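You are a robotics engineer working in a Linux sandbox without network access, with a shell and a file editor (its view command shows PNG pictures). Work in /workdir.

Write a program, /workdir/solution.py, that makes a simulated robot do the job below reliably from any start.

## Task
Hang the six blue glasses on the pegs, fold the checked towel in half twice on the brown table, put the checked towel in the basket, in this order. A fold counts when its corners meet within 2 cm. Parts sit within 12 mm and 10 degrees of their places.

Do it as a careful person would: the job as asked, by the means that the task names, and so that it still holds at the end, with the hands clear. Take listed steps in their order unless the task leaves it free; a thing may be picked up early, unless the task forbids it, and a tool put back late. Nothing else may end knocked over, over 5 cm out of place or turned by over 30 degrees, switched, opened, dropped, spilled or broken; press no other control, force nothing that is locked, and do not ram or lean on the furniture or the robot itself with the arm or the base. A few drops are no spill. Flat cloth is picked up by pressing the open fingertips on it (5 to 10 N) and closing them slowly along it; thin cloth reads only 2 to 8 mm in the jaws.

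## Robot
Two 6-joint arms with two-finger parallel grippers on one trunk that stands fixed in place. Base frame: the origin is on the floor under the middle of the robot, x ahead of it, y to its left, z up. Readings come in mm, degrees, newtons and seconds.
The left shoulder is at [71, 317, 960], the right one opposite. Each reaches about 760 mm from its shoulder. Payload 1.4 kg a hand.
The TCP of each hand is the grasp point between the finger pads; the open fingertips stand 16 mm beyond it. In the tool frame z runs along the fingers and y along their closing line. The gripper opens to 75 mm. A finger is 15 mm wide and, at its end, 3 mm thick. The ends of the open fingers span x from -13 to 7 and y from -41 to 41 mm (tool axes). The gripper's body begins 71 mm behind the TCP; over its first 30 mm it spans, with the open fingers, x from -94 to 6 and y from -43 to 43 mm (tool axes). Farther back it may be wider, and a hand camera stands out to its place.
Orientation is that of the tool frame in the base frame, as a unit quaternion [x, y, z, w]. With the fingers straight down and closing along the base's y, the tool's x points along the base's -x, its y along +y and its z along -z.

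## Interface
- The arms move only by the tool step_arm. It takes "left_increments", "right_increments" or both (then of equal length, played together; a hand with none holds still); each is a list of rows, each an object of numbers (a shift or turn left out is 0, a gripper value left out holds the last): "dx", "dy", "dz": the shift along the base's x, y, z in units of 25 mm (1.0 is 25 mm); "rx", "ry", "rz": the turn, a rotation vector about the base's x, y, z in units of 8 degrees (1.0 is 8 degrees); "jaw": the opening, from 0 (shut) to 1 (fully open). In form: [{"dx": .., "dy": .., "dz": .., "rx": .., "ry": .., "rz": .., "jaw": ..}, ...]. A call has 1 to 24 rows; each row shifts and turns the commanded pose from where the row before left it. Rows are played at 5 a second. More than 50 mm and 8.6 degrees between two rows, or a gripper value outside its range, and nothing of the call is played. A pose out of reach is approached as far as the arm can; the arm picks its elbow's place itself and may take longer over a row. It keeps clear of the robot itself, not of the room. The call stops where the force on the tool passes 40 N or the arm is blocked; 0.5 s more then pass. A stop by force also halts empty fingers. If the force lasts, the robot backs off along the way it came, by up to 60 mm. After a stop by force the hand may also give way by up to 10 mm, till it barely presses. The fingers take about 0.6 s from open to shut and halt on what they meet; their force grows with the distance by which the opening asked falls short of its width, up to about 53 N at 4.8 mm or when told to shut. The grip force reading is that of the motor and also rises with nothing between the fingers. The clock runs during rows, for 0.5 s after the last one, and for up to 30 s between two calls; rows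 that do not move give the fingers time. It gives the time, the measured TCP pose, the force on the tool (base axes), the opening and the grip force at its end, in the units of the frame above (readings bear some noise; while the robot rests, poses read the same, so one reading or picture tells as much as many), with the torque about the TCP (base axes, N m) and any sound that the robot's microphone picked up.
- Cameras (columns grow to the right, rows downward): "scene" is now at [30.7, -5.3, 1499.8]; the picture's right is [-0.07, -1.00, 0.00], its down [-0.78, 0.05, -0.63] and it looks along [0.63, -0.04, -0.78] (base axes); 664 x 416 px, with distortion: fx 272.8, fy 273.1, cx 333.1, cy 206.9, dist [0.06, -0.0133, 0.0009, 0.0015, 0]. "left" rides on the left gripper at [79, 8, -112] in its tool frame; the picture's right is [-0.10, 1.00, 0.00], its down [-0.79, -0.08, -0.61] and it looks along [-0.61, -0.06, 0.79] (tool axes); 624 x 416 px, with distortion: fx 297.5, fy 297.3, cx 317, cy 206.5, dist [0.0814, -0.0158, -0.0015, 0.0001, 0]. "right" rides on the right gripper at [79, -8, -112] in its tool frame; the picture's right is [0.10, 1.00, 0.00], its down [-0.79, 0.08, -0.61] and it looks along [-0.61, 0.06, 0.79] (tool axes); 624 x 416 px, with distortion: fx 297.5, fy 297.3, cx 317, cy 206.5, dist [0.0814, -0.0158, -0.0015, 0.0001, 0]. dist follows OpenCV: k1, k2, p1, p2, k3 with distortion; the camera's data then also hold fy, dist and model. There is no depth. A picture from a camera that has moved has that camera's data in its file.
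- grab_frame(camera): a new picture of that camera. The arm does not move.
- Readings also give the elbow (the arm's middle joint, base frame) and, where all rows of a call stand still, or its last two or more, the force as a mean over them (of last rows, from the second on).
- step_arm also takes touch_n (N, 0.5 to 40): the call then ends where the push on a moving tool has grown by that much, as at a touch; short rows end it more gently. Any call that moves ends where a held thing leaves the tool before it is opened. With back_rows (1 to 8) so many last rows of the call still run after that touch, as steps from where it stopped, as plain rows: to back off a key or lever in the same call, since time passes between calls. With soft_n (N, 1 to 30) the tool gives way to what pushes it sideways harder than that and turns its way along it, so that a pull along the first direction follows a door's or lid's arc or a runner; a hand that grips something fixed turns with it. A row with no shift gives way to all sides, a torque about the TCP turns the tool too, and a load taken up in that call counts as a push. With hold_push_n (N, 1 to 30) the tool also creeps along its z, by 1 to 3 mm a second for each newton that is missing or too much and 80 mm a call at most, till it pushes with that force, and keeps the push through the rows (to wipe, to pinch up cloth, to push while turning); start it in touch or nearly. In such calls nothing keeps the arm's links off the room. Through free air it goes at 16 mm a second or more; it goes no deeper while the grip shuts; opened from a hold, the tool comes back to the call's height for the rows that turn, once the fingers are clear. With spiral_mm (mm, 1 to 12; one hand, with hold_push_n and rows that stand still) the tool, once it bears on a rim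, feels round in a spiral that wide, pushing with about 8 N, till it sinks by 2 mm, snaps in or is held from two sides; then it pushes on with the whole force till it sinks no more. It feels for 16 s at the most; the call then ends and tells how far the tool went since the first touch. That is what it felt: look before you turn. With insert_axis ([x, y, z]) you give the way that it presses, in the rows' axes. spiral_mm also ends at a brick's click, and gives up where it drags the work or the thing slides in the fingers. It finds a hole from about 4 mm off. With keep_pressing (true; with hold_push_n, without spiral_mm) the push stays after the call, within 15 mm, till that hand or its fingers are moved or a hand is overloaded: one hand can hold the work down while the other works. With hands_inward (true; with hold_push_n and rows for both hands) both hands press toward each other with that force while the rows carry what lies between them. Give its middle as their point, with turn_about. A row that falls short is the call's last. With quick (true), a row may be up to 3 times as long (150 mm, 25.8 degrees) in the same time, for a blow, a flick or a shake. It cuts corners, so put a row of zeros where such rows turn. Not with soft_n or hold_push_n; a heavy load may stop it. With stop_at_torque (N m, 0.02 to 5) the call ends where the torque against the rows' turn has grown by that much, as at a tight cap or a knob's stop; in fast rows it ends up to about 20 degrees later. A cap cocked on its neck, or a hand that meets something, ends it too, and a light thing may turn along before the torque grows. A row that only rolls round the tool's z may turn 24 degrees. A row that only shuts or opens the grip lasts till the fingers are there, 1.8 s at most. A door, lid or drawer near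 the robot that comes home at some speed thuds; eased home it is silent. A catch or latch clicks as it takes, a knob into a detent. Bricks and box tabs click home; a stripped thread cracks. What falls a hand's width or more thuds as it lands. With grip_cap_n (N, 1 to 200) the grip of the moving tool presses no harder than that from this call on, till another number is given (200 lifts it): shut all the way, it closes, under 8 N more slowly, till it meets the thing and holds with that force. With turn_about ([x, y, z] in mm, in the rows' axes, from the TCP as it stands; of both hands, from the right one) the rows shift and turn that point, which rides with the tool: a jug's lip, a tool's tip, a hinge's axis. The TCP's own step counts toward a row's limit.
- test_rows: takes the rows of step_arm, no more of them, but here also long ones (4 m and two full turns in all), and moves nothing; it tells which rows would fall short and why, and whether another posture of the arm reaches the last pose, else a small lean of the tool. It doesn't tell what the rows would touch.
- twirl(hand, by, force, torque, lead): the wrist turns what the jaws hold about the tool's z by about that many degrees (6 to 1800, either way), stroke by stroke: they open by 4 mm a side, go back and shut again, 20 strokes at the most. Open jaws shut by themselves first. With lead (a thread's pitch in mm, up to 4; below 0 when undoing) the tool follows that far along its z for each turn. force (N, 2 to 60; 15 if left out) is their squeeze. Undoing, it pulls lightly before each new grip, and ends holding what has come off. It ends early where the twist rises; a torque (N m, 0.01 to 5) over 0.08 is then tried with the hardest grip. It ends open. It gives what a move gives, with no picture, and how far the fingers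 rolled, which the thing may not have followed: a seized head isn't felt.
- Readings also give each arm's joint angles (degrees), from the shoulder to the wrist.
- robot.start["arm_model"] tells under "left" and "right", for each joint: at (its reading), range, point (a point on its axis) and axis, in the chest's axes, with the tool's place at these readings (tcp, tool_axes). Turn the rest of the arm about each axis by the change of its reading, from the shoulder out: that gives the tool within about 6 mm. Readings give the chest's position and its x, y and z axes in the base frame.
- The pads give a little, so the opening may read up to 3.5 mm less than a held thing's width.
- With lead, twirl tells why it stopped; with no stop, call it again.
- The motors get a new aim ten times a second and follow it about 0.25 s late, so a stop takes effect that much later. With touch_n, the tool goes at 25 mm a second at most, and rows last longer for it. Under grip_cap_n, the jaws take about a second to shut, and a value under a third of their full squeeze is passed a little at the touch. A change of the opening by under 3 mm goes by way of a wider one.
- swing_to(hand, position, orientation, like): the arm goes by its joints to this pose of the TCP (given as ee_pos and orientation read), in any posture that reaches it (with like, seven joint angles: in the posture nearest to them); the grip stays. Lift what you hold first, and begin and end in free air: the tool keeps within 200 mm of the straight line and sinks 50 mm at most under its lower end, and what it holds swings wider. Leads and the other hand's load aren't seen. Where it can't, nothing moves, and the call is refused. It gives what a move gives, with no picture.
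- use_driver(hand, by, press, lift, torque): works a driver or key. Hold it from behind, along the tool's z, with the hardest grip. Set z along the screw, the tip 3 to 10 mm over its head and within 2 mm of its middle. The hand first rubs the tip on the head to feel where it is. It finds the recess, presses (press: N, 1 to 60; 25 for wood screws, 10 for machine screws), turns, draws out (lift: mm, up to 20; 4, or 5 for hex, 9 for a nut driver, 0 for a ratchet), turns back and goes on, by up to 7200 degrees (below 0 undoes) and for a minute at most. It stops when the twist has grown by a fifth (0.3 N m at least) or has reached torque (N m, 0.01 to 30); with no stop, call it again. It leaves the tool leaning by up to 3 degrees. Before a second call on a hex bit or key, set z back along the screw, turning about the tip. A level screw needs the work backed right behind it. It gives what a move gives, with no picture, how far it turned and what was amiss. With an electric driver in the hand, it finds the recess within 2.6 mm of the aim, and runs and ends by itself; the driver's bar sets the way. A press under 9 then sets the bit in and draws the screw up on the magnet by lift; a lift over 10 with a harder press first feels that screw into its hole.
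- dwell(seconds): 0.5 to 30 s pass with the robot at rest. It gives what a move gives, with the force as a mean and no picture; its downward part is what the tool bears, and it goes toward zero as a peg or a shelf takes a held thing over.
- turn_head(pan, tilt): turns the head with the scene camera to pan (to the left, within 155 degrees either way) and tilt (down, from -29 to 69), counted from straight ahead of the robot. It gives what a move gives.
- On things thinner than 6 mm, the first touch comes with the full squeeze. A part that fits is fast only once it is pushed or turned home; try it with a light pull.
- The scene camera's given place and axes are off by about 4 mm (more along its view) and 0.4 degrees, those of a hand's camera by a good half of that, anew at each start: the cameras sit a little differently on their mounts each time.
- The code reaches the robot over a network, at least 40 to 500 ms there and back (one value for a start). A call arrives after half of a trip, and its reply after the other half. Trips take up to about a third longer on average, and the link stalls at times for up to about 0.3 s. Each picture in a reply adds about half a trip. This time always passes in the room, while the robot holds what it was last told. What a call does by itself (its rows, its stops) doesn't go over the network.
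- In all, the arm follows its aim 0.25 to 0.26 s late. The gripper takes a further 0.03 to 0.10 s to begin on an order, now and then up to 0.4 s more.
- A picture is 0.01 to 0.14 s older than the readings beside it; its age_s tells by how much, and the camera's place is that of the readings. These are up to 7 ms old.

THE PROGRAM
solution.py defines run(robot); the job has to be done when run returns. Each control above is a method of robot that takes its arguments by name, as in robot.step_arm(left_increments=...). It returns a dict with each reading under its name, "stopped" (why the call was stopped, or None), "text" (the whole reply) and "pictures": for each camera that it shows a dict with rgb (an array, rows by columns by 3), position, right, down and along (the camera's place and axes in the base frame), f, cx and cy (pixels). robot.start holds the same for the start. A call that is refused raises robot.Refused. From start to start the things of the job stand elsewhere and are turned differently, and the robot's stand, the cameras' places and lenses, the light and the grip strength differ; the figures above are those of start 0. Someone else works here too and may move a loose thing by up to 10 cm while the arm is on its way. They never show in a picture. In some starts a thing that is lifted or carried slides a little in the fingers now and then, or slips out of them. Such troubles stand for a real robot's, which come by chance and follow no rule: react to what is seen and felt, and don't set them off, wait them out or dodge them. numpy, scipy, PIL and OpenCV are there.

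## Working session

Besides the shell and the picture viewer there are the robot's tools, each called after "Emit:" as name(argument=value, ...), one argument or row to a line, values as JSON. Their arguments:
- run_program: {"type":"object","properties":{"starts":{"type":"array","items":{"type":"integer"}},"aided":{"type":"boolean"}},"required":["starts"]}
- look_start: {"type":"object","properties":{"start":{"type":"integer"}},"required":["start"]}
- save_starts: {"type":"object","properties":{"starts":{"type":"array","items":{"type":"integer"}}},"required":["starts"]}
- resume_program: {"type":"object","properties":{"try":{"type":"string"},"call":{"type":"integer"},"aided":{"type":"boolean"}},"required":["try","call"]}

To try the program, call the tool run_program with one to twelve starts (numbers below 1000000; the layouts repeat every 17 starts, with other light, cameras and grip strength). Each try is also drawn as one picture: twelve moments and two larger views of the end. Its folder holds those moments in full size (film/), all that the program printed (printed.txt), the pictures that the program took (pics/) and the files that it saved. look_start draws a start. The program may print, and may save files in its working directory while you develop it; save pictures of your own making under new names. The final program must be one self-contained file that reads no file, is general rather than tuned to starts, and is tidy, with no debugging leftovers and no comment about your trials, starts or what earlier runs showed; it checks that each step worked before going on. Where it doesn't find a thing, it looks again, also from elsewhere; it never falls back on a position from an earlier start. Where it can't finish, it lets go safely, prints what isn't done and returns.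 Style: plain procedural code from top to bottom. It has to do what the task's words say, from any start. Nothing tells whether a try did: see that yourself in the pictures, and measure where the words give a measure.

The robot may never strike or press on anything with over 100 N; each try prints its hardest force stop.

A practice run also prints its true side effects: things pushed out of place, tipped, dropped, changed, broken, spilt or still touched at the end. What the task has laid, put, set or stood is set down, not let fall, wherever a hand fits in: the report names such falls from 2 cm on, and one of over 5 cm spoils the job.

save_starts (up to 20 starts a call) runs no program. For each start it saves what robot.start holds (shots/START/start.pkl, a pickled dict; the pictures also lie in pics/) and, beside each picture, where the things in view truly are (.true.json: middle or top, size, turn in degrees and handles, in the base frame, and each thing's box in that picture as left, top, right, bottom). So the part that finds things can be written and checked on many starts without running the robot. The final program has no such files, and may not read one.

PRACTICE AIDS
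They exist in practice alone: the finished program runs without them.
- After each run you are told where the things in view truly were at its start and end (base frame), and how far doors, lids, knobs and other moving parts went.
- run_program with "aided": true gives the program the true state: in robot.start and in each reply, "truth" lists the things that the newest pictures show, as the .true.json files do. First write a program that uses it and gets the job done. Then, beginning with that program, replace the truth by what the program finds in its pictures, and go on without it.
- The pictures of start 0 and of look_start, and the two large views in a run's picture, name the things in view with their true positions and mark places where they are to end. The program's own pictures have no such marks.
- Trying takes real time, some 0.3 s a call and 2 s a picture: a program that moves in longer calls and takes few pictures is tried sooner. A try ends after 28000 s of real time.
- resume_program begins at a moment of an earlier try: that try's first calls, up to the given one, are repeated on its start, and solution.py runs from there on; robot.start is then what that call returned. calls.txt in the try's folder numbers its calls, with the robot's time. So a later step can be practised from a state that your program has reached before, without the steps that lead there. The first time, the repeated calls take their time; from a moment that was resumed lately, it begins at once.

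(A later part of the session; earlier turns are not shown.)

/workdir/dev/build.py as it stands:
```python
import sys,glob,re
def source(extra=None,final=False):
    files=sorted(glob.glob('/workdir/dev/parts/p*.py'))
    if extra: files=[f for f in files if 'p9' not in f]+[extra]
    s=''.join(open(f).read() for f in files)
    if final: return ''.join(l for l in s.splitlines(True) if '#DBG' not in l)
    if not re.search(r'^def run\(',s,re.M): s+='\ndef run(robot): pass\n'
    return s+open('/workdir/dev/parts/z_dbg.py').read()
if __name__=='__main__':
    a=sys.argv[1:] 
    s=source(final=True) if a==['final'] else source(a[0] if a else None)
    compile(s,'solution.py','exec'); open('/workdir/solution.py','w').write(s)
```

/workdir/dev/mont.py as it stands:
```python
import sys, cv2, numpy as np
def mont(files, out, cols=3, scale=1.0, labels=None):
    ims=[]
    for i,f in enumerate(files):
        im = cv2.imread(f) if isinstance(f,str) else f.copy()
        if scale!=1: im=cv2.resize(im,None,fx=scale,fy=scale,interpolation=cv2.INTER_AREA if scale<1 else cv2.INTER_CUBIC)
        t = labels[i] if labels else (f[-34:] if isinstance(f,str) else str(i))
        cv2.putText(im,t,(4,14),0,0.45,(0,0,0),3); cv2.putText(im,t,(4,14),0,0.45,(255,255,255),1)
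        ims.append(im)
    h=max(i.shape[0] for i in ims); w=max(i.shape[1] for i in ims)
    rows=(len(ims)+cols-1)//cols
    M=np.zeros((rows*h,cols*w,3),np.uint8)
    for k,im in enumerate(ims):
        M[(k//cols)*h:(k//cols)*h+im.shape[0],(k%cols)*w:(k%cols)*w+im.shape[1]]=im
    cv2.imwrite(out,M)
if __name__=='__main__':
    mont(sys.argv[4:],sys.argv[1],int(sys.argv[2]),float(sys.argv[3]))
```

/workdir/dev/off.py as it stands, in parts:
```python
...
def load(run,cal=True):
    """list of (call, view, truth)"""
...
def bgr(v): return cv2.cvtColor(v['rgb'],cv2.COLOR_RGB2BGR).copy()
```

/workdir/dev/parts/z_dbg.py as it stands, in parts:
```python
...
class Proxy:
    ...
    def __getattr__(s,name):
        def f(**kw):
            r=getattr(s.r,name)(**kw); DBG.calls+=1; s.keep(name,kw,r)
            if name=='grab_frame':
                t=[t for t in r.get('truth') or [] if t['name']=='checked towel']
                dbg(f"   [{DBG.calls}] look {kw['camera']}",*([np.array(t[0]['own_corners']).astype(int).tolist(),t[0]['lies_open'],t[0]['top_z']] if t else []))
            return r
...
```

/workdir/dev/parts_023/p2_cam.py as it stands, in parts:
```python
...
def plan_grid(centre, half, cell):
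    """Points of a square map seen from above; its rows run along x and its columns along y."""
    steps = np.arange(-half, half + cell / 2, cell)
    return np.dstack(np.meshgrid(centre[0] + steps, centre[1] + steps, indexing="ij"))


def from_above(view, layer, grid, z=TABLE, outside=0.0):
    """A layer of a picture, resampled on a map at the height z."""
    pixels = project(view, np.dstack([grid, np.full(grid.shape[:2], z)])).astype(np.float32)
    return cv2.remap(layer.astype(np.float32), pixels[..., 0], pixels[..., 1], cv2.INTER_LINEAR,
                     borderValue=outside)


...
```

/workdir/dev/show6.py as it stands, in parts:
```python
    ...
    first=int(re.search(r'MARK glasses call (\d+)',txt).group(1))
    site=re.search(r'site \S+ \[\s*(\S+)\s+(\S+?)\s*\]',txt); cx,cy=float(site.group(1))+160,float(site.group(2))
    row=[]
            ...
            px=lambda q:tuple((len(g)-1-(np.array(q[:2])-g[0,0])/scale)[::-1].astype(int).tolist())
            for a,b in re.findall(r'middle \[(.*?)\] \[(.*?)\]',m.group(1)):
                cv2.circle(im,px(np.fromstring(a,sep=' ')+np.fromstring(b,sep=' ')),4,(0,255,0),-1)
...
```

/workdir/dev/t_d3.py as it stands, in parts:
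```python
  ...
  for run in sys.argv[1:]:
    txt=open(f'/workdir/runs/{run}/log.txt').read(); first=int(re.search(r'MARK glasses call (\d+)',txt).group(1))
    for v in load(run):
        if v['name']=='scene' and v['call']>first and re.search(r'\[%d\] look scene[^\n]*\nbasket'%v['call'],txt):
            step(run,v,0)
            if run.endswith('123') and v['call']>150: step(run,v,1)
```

```bash
cd /workdir/dev; cp -r parts parts_025; cat > sum.sh <<'EOF'
for d in /workdir/runs/$1_start*; do echo -n "${d##*start}: "; sed -n '/MARK glasses/,$p' $d/log.txt | grep -E 'PINCH|MISS|SCORE|chosen|CRASH|Error|STROKE|DONE|TROUBLE|PUSH' | sed -E "s/SCORE state0 t ([0-9]*).*open ([0-9.]*).*/[\2]/; s/SCORE state1 t ([0-9]*).*/<F1@\1>/; s/SCORE state2 t ([0-9]*)\S* xy ([0-9]*).*/<F2@\1 \2>/; s/PINCH //; s/'left': /L/; s/'right': /R/; s/chosen ([0-9]*).*/m\1/; s/STROKE (.).*/s\1/; s/; the commanded.*//; s/stopped in row//" | grep -vE '^\{(L[1-4].[0-9])?(, )?(R[1-4].[0-9])?\}' | cut -c1-70 | tr '\n' ' '; echo; done
EOF
bash sum.sh 025
```

```text
137: [0.21] m0 [0.63] m0 [0.6] m0 [0.6] sr [0.57] m0 [0.75] sr [0.75] m0 [0.84] MISS an edge of the towel is not to be seen [0.84] MISS an edge of the towel is not to be seen [0.84] MISS an edge of the towel is not to be seen [0.84] sr [0.85] MISS an edge of the towel is not to be seen [0.85] MISS an edge of the towel is not to be seen [0.85] MISS an edge of the towel is not to be seen [0.85] [0.35] m0 [0.56] m0 MISS the towel is not where it was [0.56] m0 MISS the towel is not where it was [0.56] m0 [0.59] m0 [0.72] sl [0.7] [0.3] m0 [0.5] m0 [0.42] m0 {L2.3, R0.0} MISS the fingers did not catch the towel [0.43] m0 [0.32] m0 [0.51] sr [0.51] [0.27] m0 [0.46] m0 [0.77] sl sr [0.77] m0 [0.87] MISS an edge of the towel is not to be seen [0.87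] MISS an edge of the towel is not to be seen [0.87] MISS an edge of the towel is not to be seen [0.87] m0 TROUBLE Trouble('late') 
138: [0.21] m0 [0.63] m0 [0.6] sr [0.59] m1 [0.56] m0 [0.56] m0 MISS an arm fell short of its pose [0.37] [0.34] m0 [0.39] m0 [0.47] m0 [0.41] m0 [0.71] m0 [0.7] sl sr [0.72] [0.38] m1 {L5.1, R3.7} [0.38] m0 [0.42] m0 [0.64] sl [0.68] m0 [0.7] sl [0.68] m0 MISS  7 (left hand): the held thing left the tool [0.66] [0.32] m0 [0.94] {L6.9, R1.4} <F1@1198> TROUBLE Trouble('late') 
139: [0.21] m0 {L2.6, R5.4} [0.55] m1 [0.62] sl sr [0.63] m0 [0.8] m0 [0.64] sl sr [0.71] m0 [0.73] sl [0.73] [0.34] m0 [0.81] m0 [0.57] m0 [0.88] <F1@723> MISS an edge of the towel is not to be seen <F1@735> MISS an edge of the towel is not to be seen <F1@746> MISS an edge of the towel is not to be seen <F1@758> [0.49] m0 [0.84] <F1@836> [0.5] sl [0.49] m0 [0.82] MISS an edge of the towel is not to be seen [0.82] MISS an edge of the towel is not to be seen [0.82] MISS an edge of the towel is not to be seen [0.82] m0 {L0.0, R1.6} MISS the fingers did not catch the towel [0.8] m0 [0.73] sl [0.74] m0 [0.79] sl [0.78] m0 [0.87] <F1@1224> [0.51] sr [0.51] m0 [0.84] sl [0.82] m0 TROUBLE Trouble('late') 
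140: [0.21] m0 [0.68] m0 [0.65] sr [0.67] m0 {L2.7, R0.0} MISS the fingers did not catch the towel [0.65] m0 [0.76] MISS an edge of the towel is not to be seen [0.76] MISS an edge of the towel is not to be seen [0.76] MISS an edge of the towel is not to be seen [0.76] sr [0.76] MISS an edge of the towel is not to be seen [0.76] MISS an edge of the towel is not to be seen [0.76] MISS an edge of the towel is not to be seen [0.76] m0 [0.82] sr [0.83] [0.44] m0 [0.29] m0 [0.46] m1 [0.66] m0 [0.8] sl sr [0.81] m0 [0.8] sl [0.79] MISS an edge of the towel is not to be seen [0.79] MISS an edge of the towel is not to be seen [0.79] MISS an edge of the towel is not to be seen [0.79] [0.28] m0 [0.28] m0 [0.53] m0 [0.45] m0 {L2.4, R0.0} MISS the fingers did not catch the towel [0.5] m0 [0.53] [0.29] m0 [0.36] m0 [0.79] sl sr TROUBLE Trouble('late') 
141: [0.21] m0 [0.58] m0 [0.7] sr [0.71] m0 [0.84] {L0.0, R5.9} MISS the fingers did not catch the towel [0.83] <F1@450> MISS an edge of the towel is not to be seen <F1@525> MISS an edge of the towel is not to be seen <F1@538> MISS an edge of the towel is not to be seen <F1@550> [0.5] sl [0.48] m0 [0.87] <F1@654> {L8.9} MISS the plies jammed in the fingers <F1@707> <F2@770 13> {R7.8} MISS the plies jammed in the fingers <F2@823 37> {R8.1} MISS the plies jammed in the fingers <F2@874 48> {R6.3} MISS the plies jammed in the fingers <F2@924 54> [0.27] m0 [0.35] m0 [0.32] m0 [0.54] m0 [0.58] sl sr [0.58] m0 [0.56] [0.35] m0 [0.54] m0 [0.53] m0 TROUBLE Trouble('late') 
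142: [0.21] m0 [0.62] m0 [0.58] sl sr [0.59] m0 [0.8] m0 [0.9] {L0.0, R8.4} MISS the fingers did not catch the towel [0.86] <F1@539> <F2@632 238> [0.33] m0 [0.43] m0 [0.39] m0 [0.87] {L0.0, R2.3} MISS the fingers did not catch the towel [0.84] <F1@842> [0.49] sr [0.49] m0 [0.83] <F1@1005> [0.5] sl [0.51] m0 [0.9] <F1@1165> [0.5] sl [0.5] m0 [0.84] MISS  7 (right hand): the held thing left the tool [0.76] sl [0.76] TROUBLE Trouble('late') 
143: [0.21] m0 [0.56] m0 [0.5] sr [0.53] m0 [0.48] m0 [0.48] m0 [0.48] [0.28] m0 [0.33] m0 {L6.4, R2.4} [0.39] m0 [0.49] m0 [0.51] m0 [0.69] [0.38] m0 [0.49] m0 [0.44] m0 [0.53] sl [0.52] m0 [0.5] m1 [0.69] [0.32] m0 [0.48] m0 [0.51] sl sr [0.49] m0 TROUBLE Trouble('late') 
144: [0.21] m0 [0.78] sr [0.79] m0 [0.84] MISS  7 (right hand): the held thing left the tool [0.82] <F1@399> [0.49] sl [0.49] m0 [0.53] sr [0.54] m0 [0.5] sl sr [0.52] m0 [0.48] sr [0.49] m0 [0.58] sr [0.6] m0 [0.68] sr [0.71] [0.42] m0 [0.65] m1 MISS  21 (left hand): the arm was blocked (arm near the other arm) [0.65] m0 [0.83] m0 [0.63] sl sr [0.66] m0 [0.7] sl [0.67] [0.39] m0 [0.74] <F1@1211> [0.46] m0 [0.82] TROUBLE Trouble('late') 
145: PUSH TRAY 28 -94.01 [0.21] m0 [0.6] m0 MISS an arm fell short of its pose [0.3] m0 {L3.8, R6.0} [0.3] m1 {L3.8, R7.5} [0.31] m1 [0.44] [0.31] m0 [0.61] sl sr [0.66] m0 {L0.0, R2.5} MISS the fingers did not catch the towel [0.66] m0 {L0.0, R3.2} MISS the fingers did not catch the towel [0.65] m0 [0.65] sl sr [0.65] m0 [0.78] [0.43] m0 [0.45] m0 [0.47] m0 [0.57] sr [0.55] m0 [0.47] m1 [0.66] MISS  7 (right hand): the held thing left the tool [0.66] m0 [0.6] m0 MISS  2 (left hand): the force on the tool passed its limit at 40 N (t [0.6] m0 MISS  2 (left hand): the force on the tool passed its limit at 40 N (t [0.6] m0 [0.55] sr TROUBLE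 Trouble('late') 
146: PUSH TRAY 28 -86.64 [0.21] m0 [0.63] sl sr [0.64] m0 {L2.7, R0.0} MISS the fingers did not catch the towel [0.64] m0 {L3.7, R0.0} MISS the fingers did not catch the towel [0.62] m0 [0.49] m0 [0.42] [0.33] m0 [0.48] m0 [0.52] m0 [0.64] m0 [0.45] m0 [0.82] sl [0.83] [0.21] m0 [0.42] m0 [0.36] m0 [0.35] m0 [0.5] m0 [0.41] [0.29] m0 [0.27] m0 TROUBLE Trouble('late') 
147: PUSH TRAY 20.35 86.26 [0.21] m0 [0.86] sr [0.86] m0 {L2.3, R0.0} MISS the fingers did not catch the towel [0.83] m0 {L2.9, R0.0} MISS the fingers did not catch the towel [0.81] m0 [0.75] sl sr [0.8] m0 [0.84] {L1.9, R0.0} MISS the fingers did not catch the towel [0.81] <F1@559> [0.49] sl [0.52] m0 [0.84] sr [0.84] m0 {L1.7, R0.0} MISS the fingers did not catch the towel [0.83] MISS  7 (left hand): the held thing left the tool [0.82] <F1@805> [0.51] m0 [0.82] sl [0.77] m0 [0.84] sl [0.82] m0 [0.85] {L6.7, R2.3} <F1@1076> MISS an edge of the towel is not to be seen <F1@1111> MISS an edge of the towel is not to be seen <F1@1137> {L5.9} MISS the plies jammed in the fingers <F1@1220> [0.49] m0 {L6.5, R2.1} [0.5] m0 [0.41] m0 [0.33] m0 TROUBLE Trouble('late') 
148: [0.21] m0 [0.64] m0 {L2.6, R6.7} [0.58] m0 [0.68] m1 [0.75] m0 [0.66] sl [0.67] {L7.4} [0.34] m0 [0.33] m0 [0.4] m0 [0.62] m0 {L6.7, R2.2} [0.67] sl [0.69] m0 [0.85] sl sr [0.83] [0.44] m0 [0.85] MISS an edge of the towel is not to be seen [0.85] MISS an edge of the towel is not to be seen [0.85] MISS an edge of the towel is not to be seen [0.85] m0 [0.72] m0 [0.69] sl sr [0.69] m0 MISS the towel is not where it was [0.69] m0 MISS the towel is not where it was [0.69] [0.31] m0 {L7.8, R4.4} [0.53] m0 [0.51] m1 MISS an arm fell short of its pose [0.47] m0 TROUBLE Trouble('late') 
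```

```bash
cd /workdir/dev; cat > show7.py <<'EOF'
import sys,re
from off import *
# show7.py scale cols run ... : the judged top views, with the places that were pinched next and the true corners
scale=float(sys.argv[1]); cols=int(sys.argv[2]); ims=[]
for a in sys.argv[3:]:
    run,_,rng=a.partition(':'); lo,hi=map(int,rng.split('-')) if rng else (0,9999)
    txt=open(f'/workdir/runs/{run}/log.txt').read()
    first=int(re.search(r'MARK glasses call (\d+)',txt).group(1))
    site=re.search(r'site \S+ \[\s*(\S+)\s+(\S+?)\s*\]',txt); cx,cy=float(site.group(1))+160,float(site.group(2))
    last=None
    for v in load(run):
        m=re.search(r'\[%d\] look scene[^\n]*\ntray[^\n]*\nbasket[^\n]*\nsite[^\n]*\nSCORE(.*?)(?=\ntray|\Z)'%v['call'],txt,re.S)
        if v['name']=='scene' and v['call']>first and m and lo<=v['call']<=hi:
            t=v['truth'].get('checked towel'); C=np.array(t['own_corners']) if t else np.zeros((0,3))
            g=plan_grid((cx,cy),230,scale); im=from_above(v,bgr(v),g,752).astype(np.uint8)[::-1,::-1].copy()
            px=lambda q:tuple((len(g)-1-(np.array(q[:2])-g[0,0])/scale)[::-1].astype(int).tolist())
            for a,b in re.findall(r'middle \[(.*?)\] \[(.*?)\]',m.group(1)):
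                cv2.circle(im,px(np.fromstring(a,sep=' ')+np.fromstring(b,sep=' ')),4,(0,255,0),-1)
            for i,c in enumerate(C): cv2.circle(im,px(c),3,(255,255,0) if c[2]<753 else (255,0,0),-1)
            tag='S' if 'STROKE' in m.group(1) else 'F' if 'fold1' in m.group(1) else '1' if 'middle' in m.group(1) and 'chosen' not in m.group(1) else ''
            cv2.putText(im,f"{run[9:]} {v['call']} {tag}",(2,12),0,.45,(255,255,255))
            if last is not None and C.shape==last.shape and np.abs(C-last).max()<3: ims.pop()
            last=C; ims.append(im)
ims+= [ims[0]*0]*(-len(ims)%cols)
cv2.imwrite('m1.png',np.vstack([np.hstack(ims[i:i+cols]) for i in range(0,len(ims),cols)]))
EOF
python3 show7.py 2.0 7 025_start137 025_start138
```

```text
(no output)
```

View /workdir/dev/m1.png

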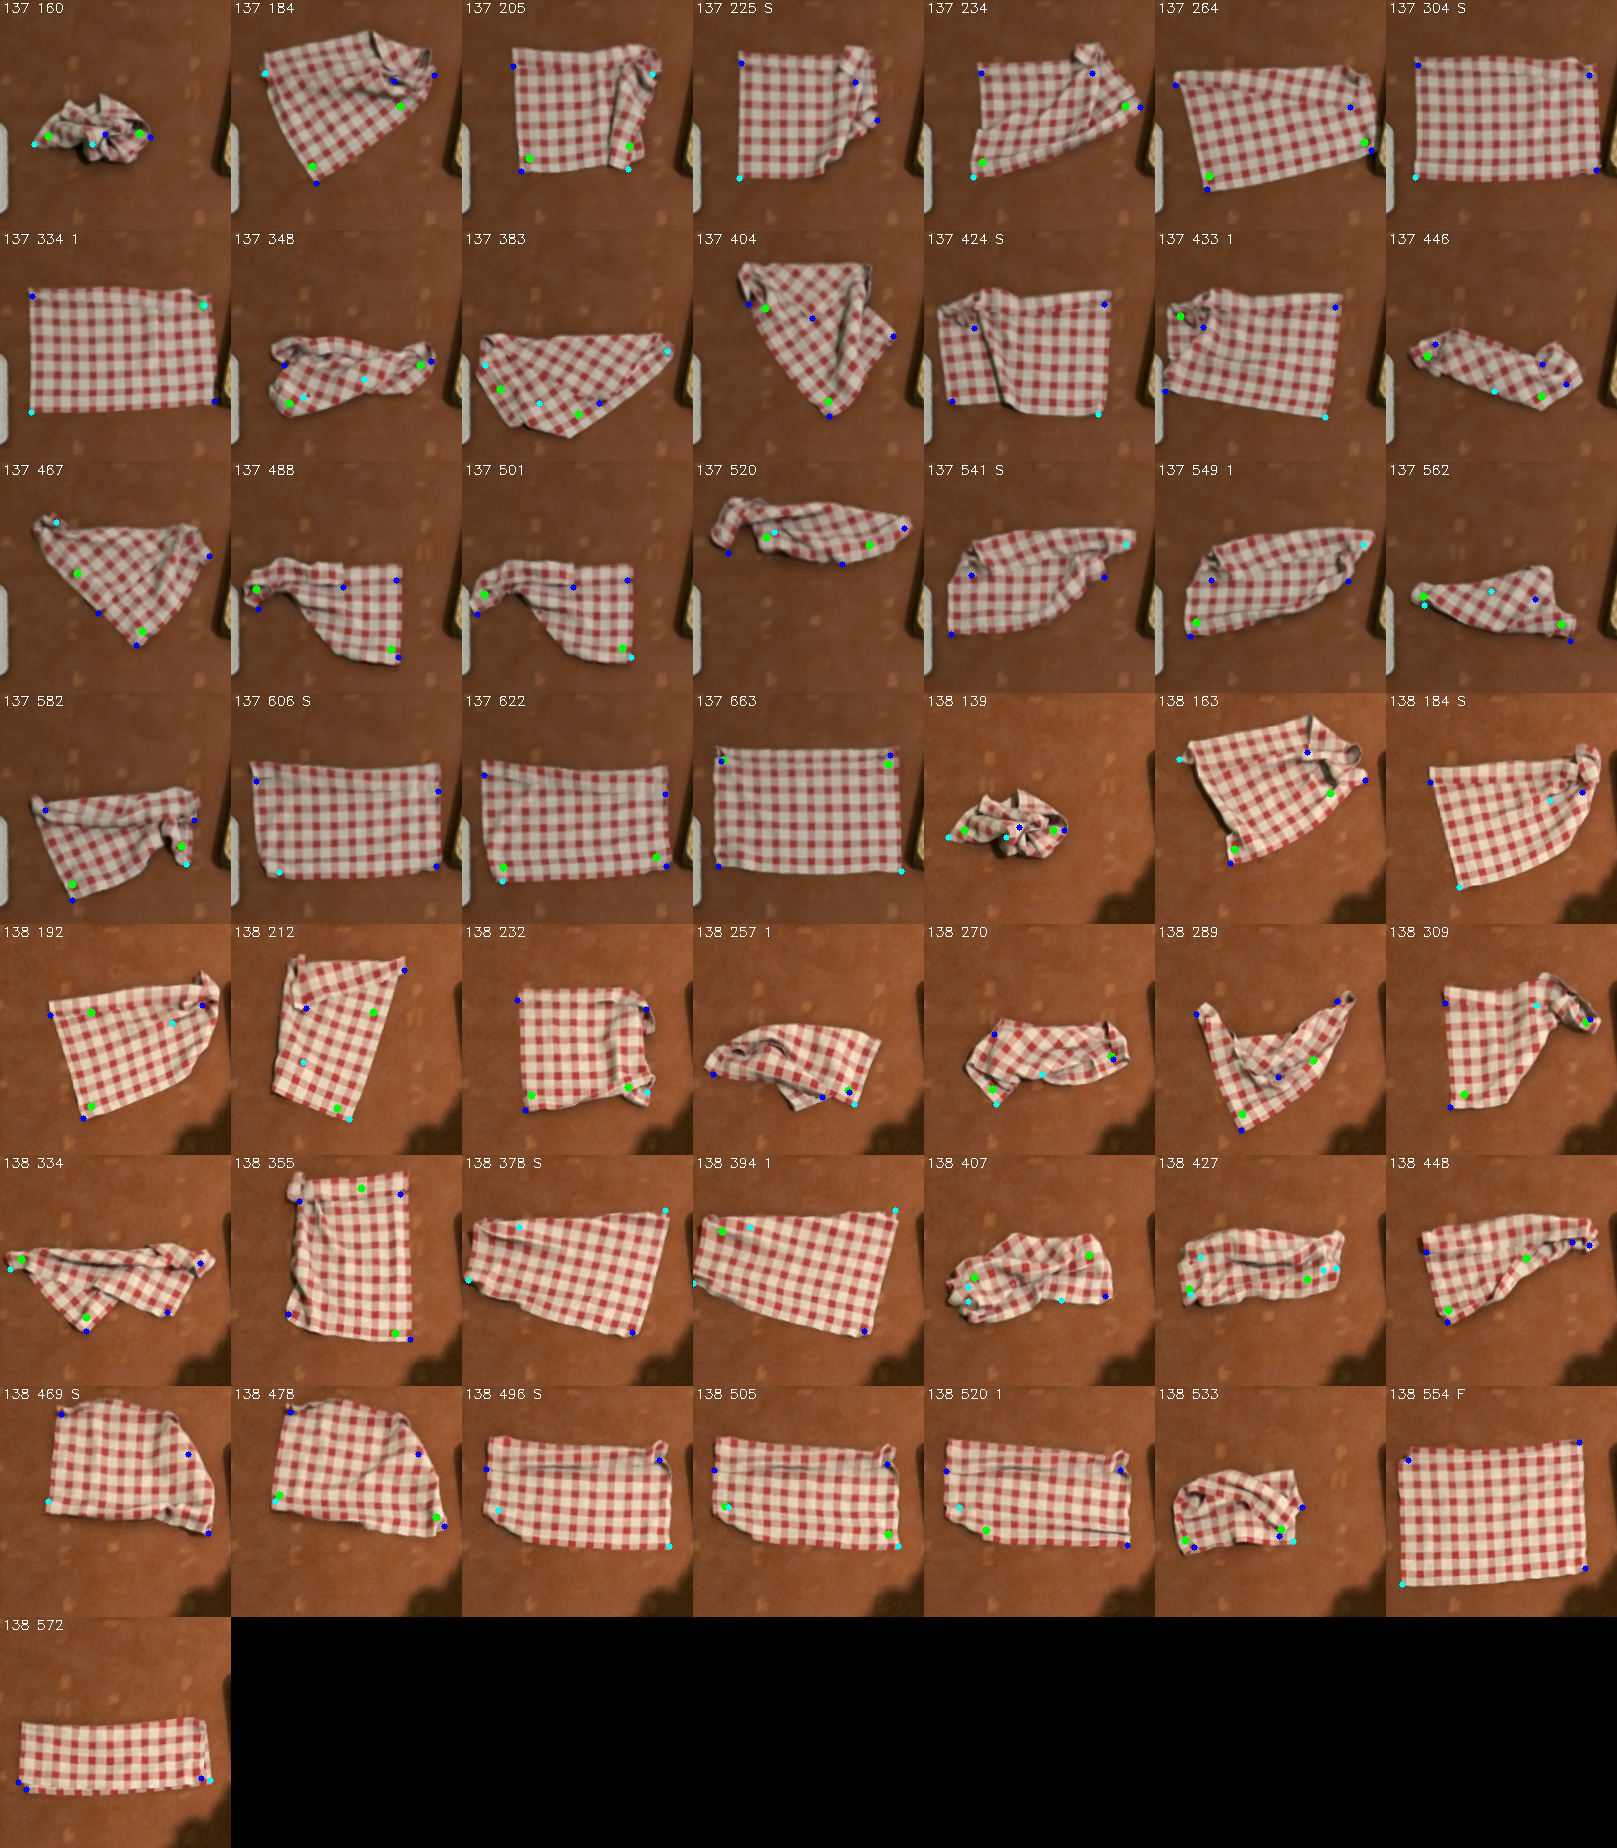

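```bash
cd /workdir/dev; python3 show7.py 2.0 8 025_start139 025_start140 025_start141:0-300; cp m1.png m2.png; python3 show7.py 2.0 8 025_start143 025_start144 025_start142:0-300
```

```text
(no output)
```

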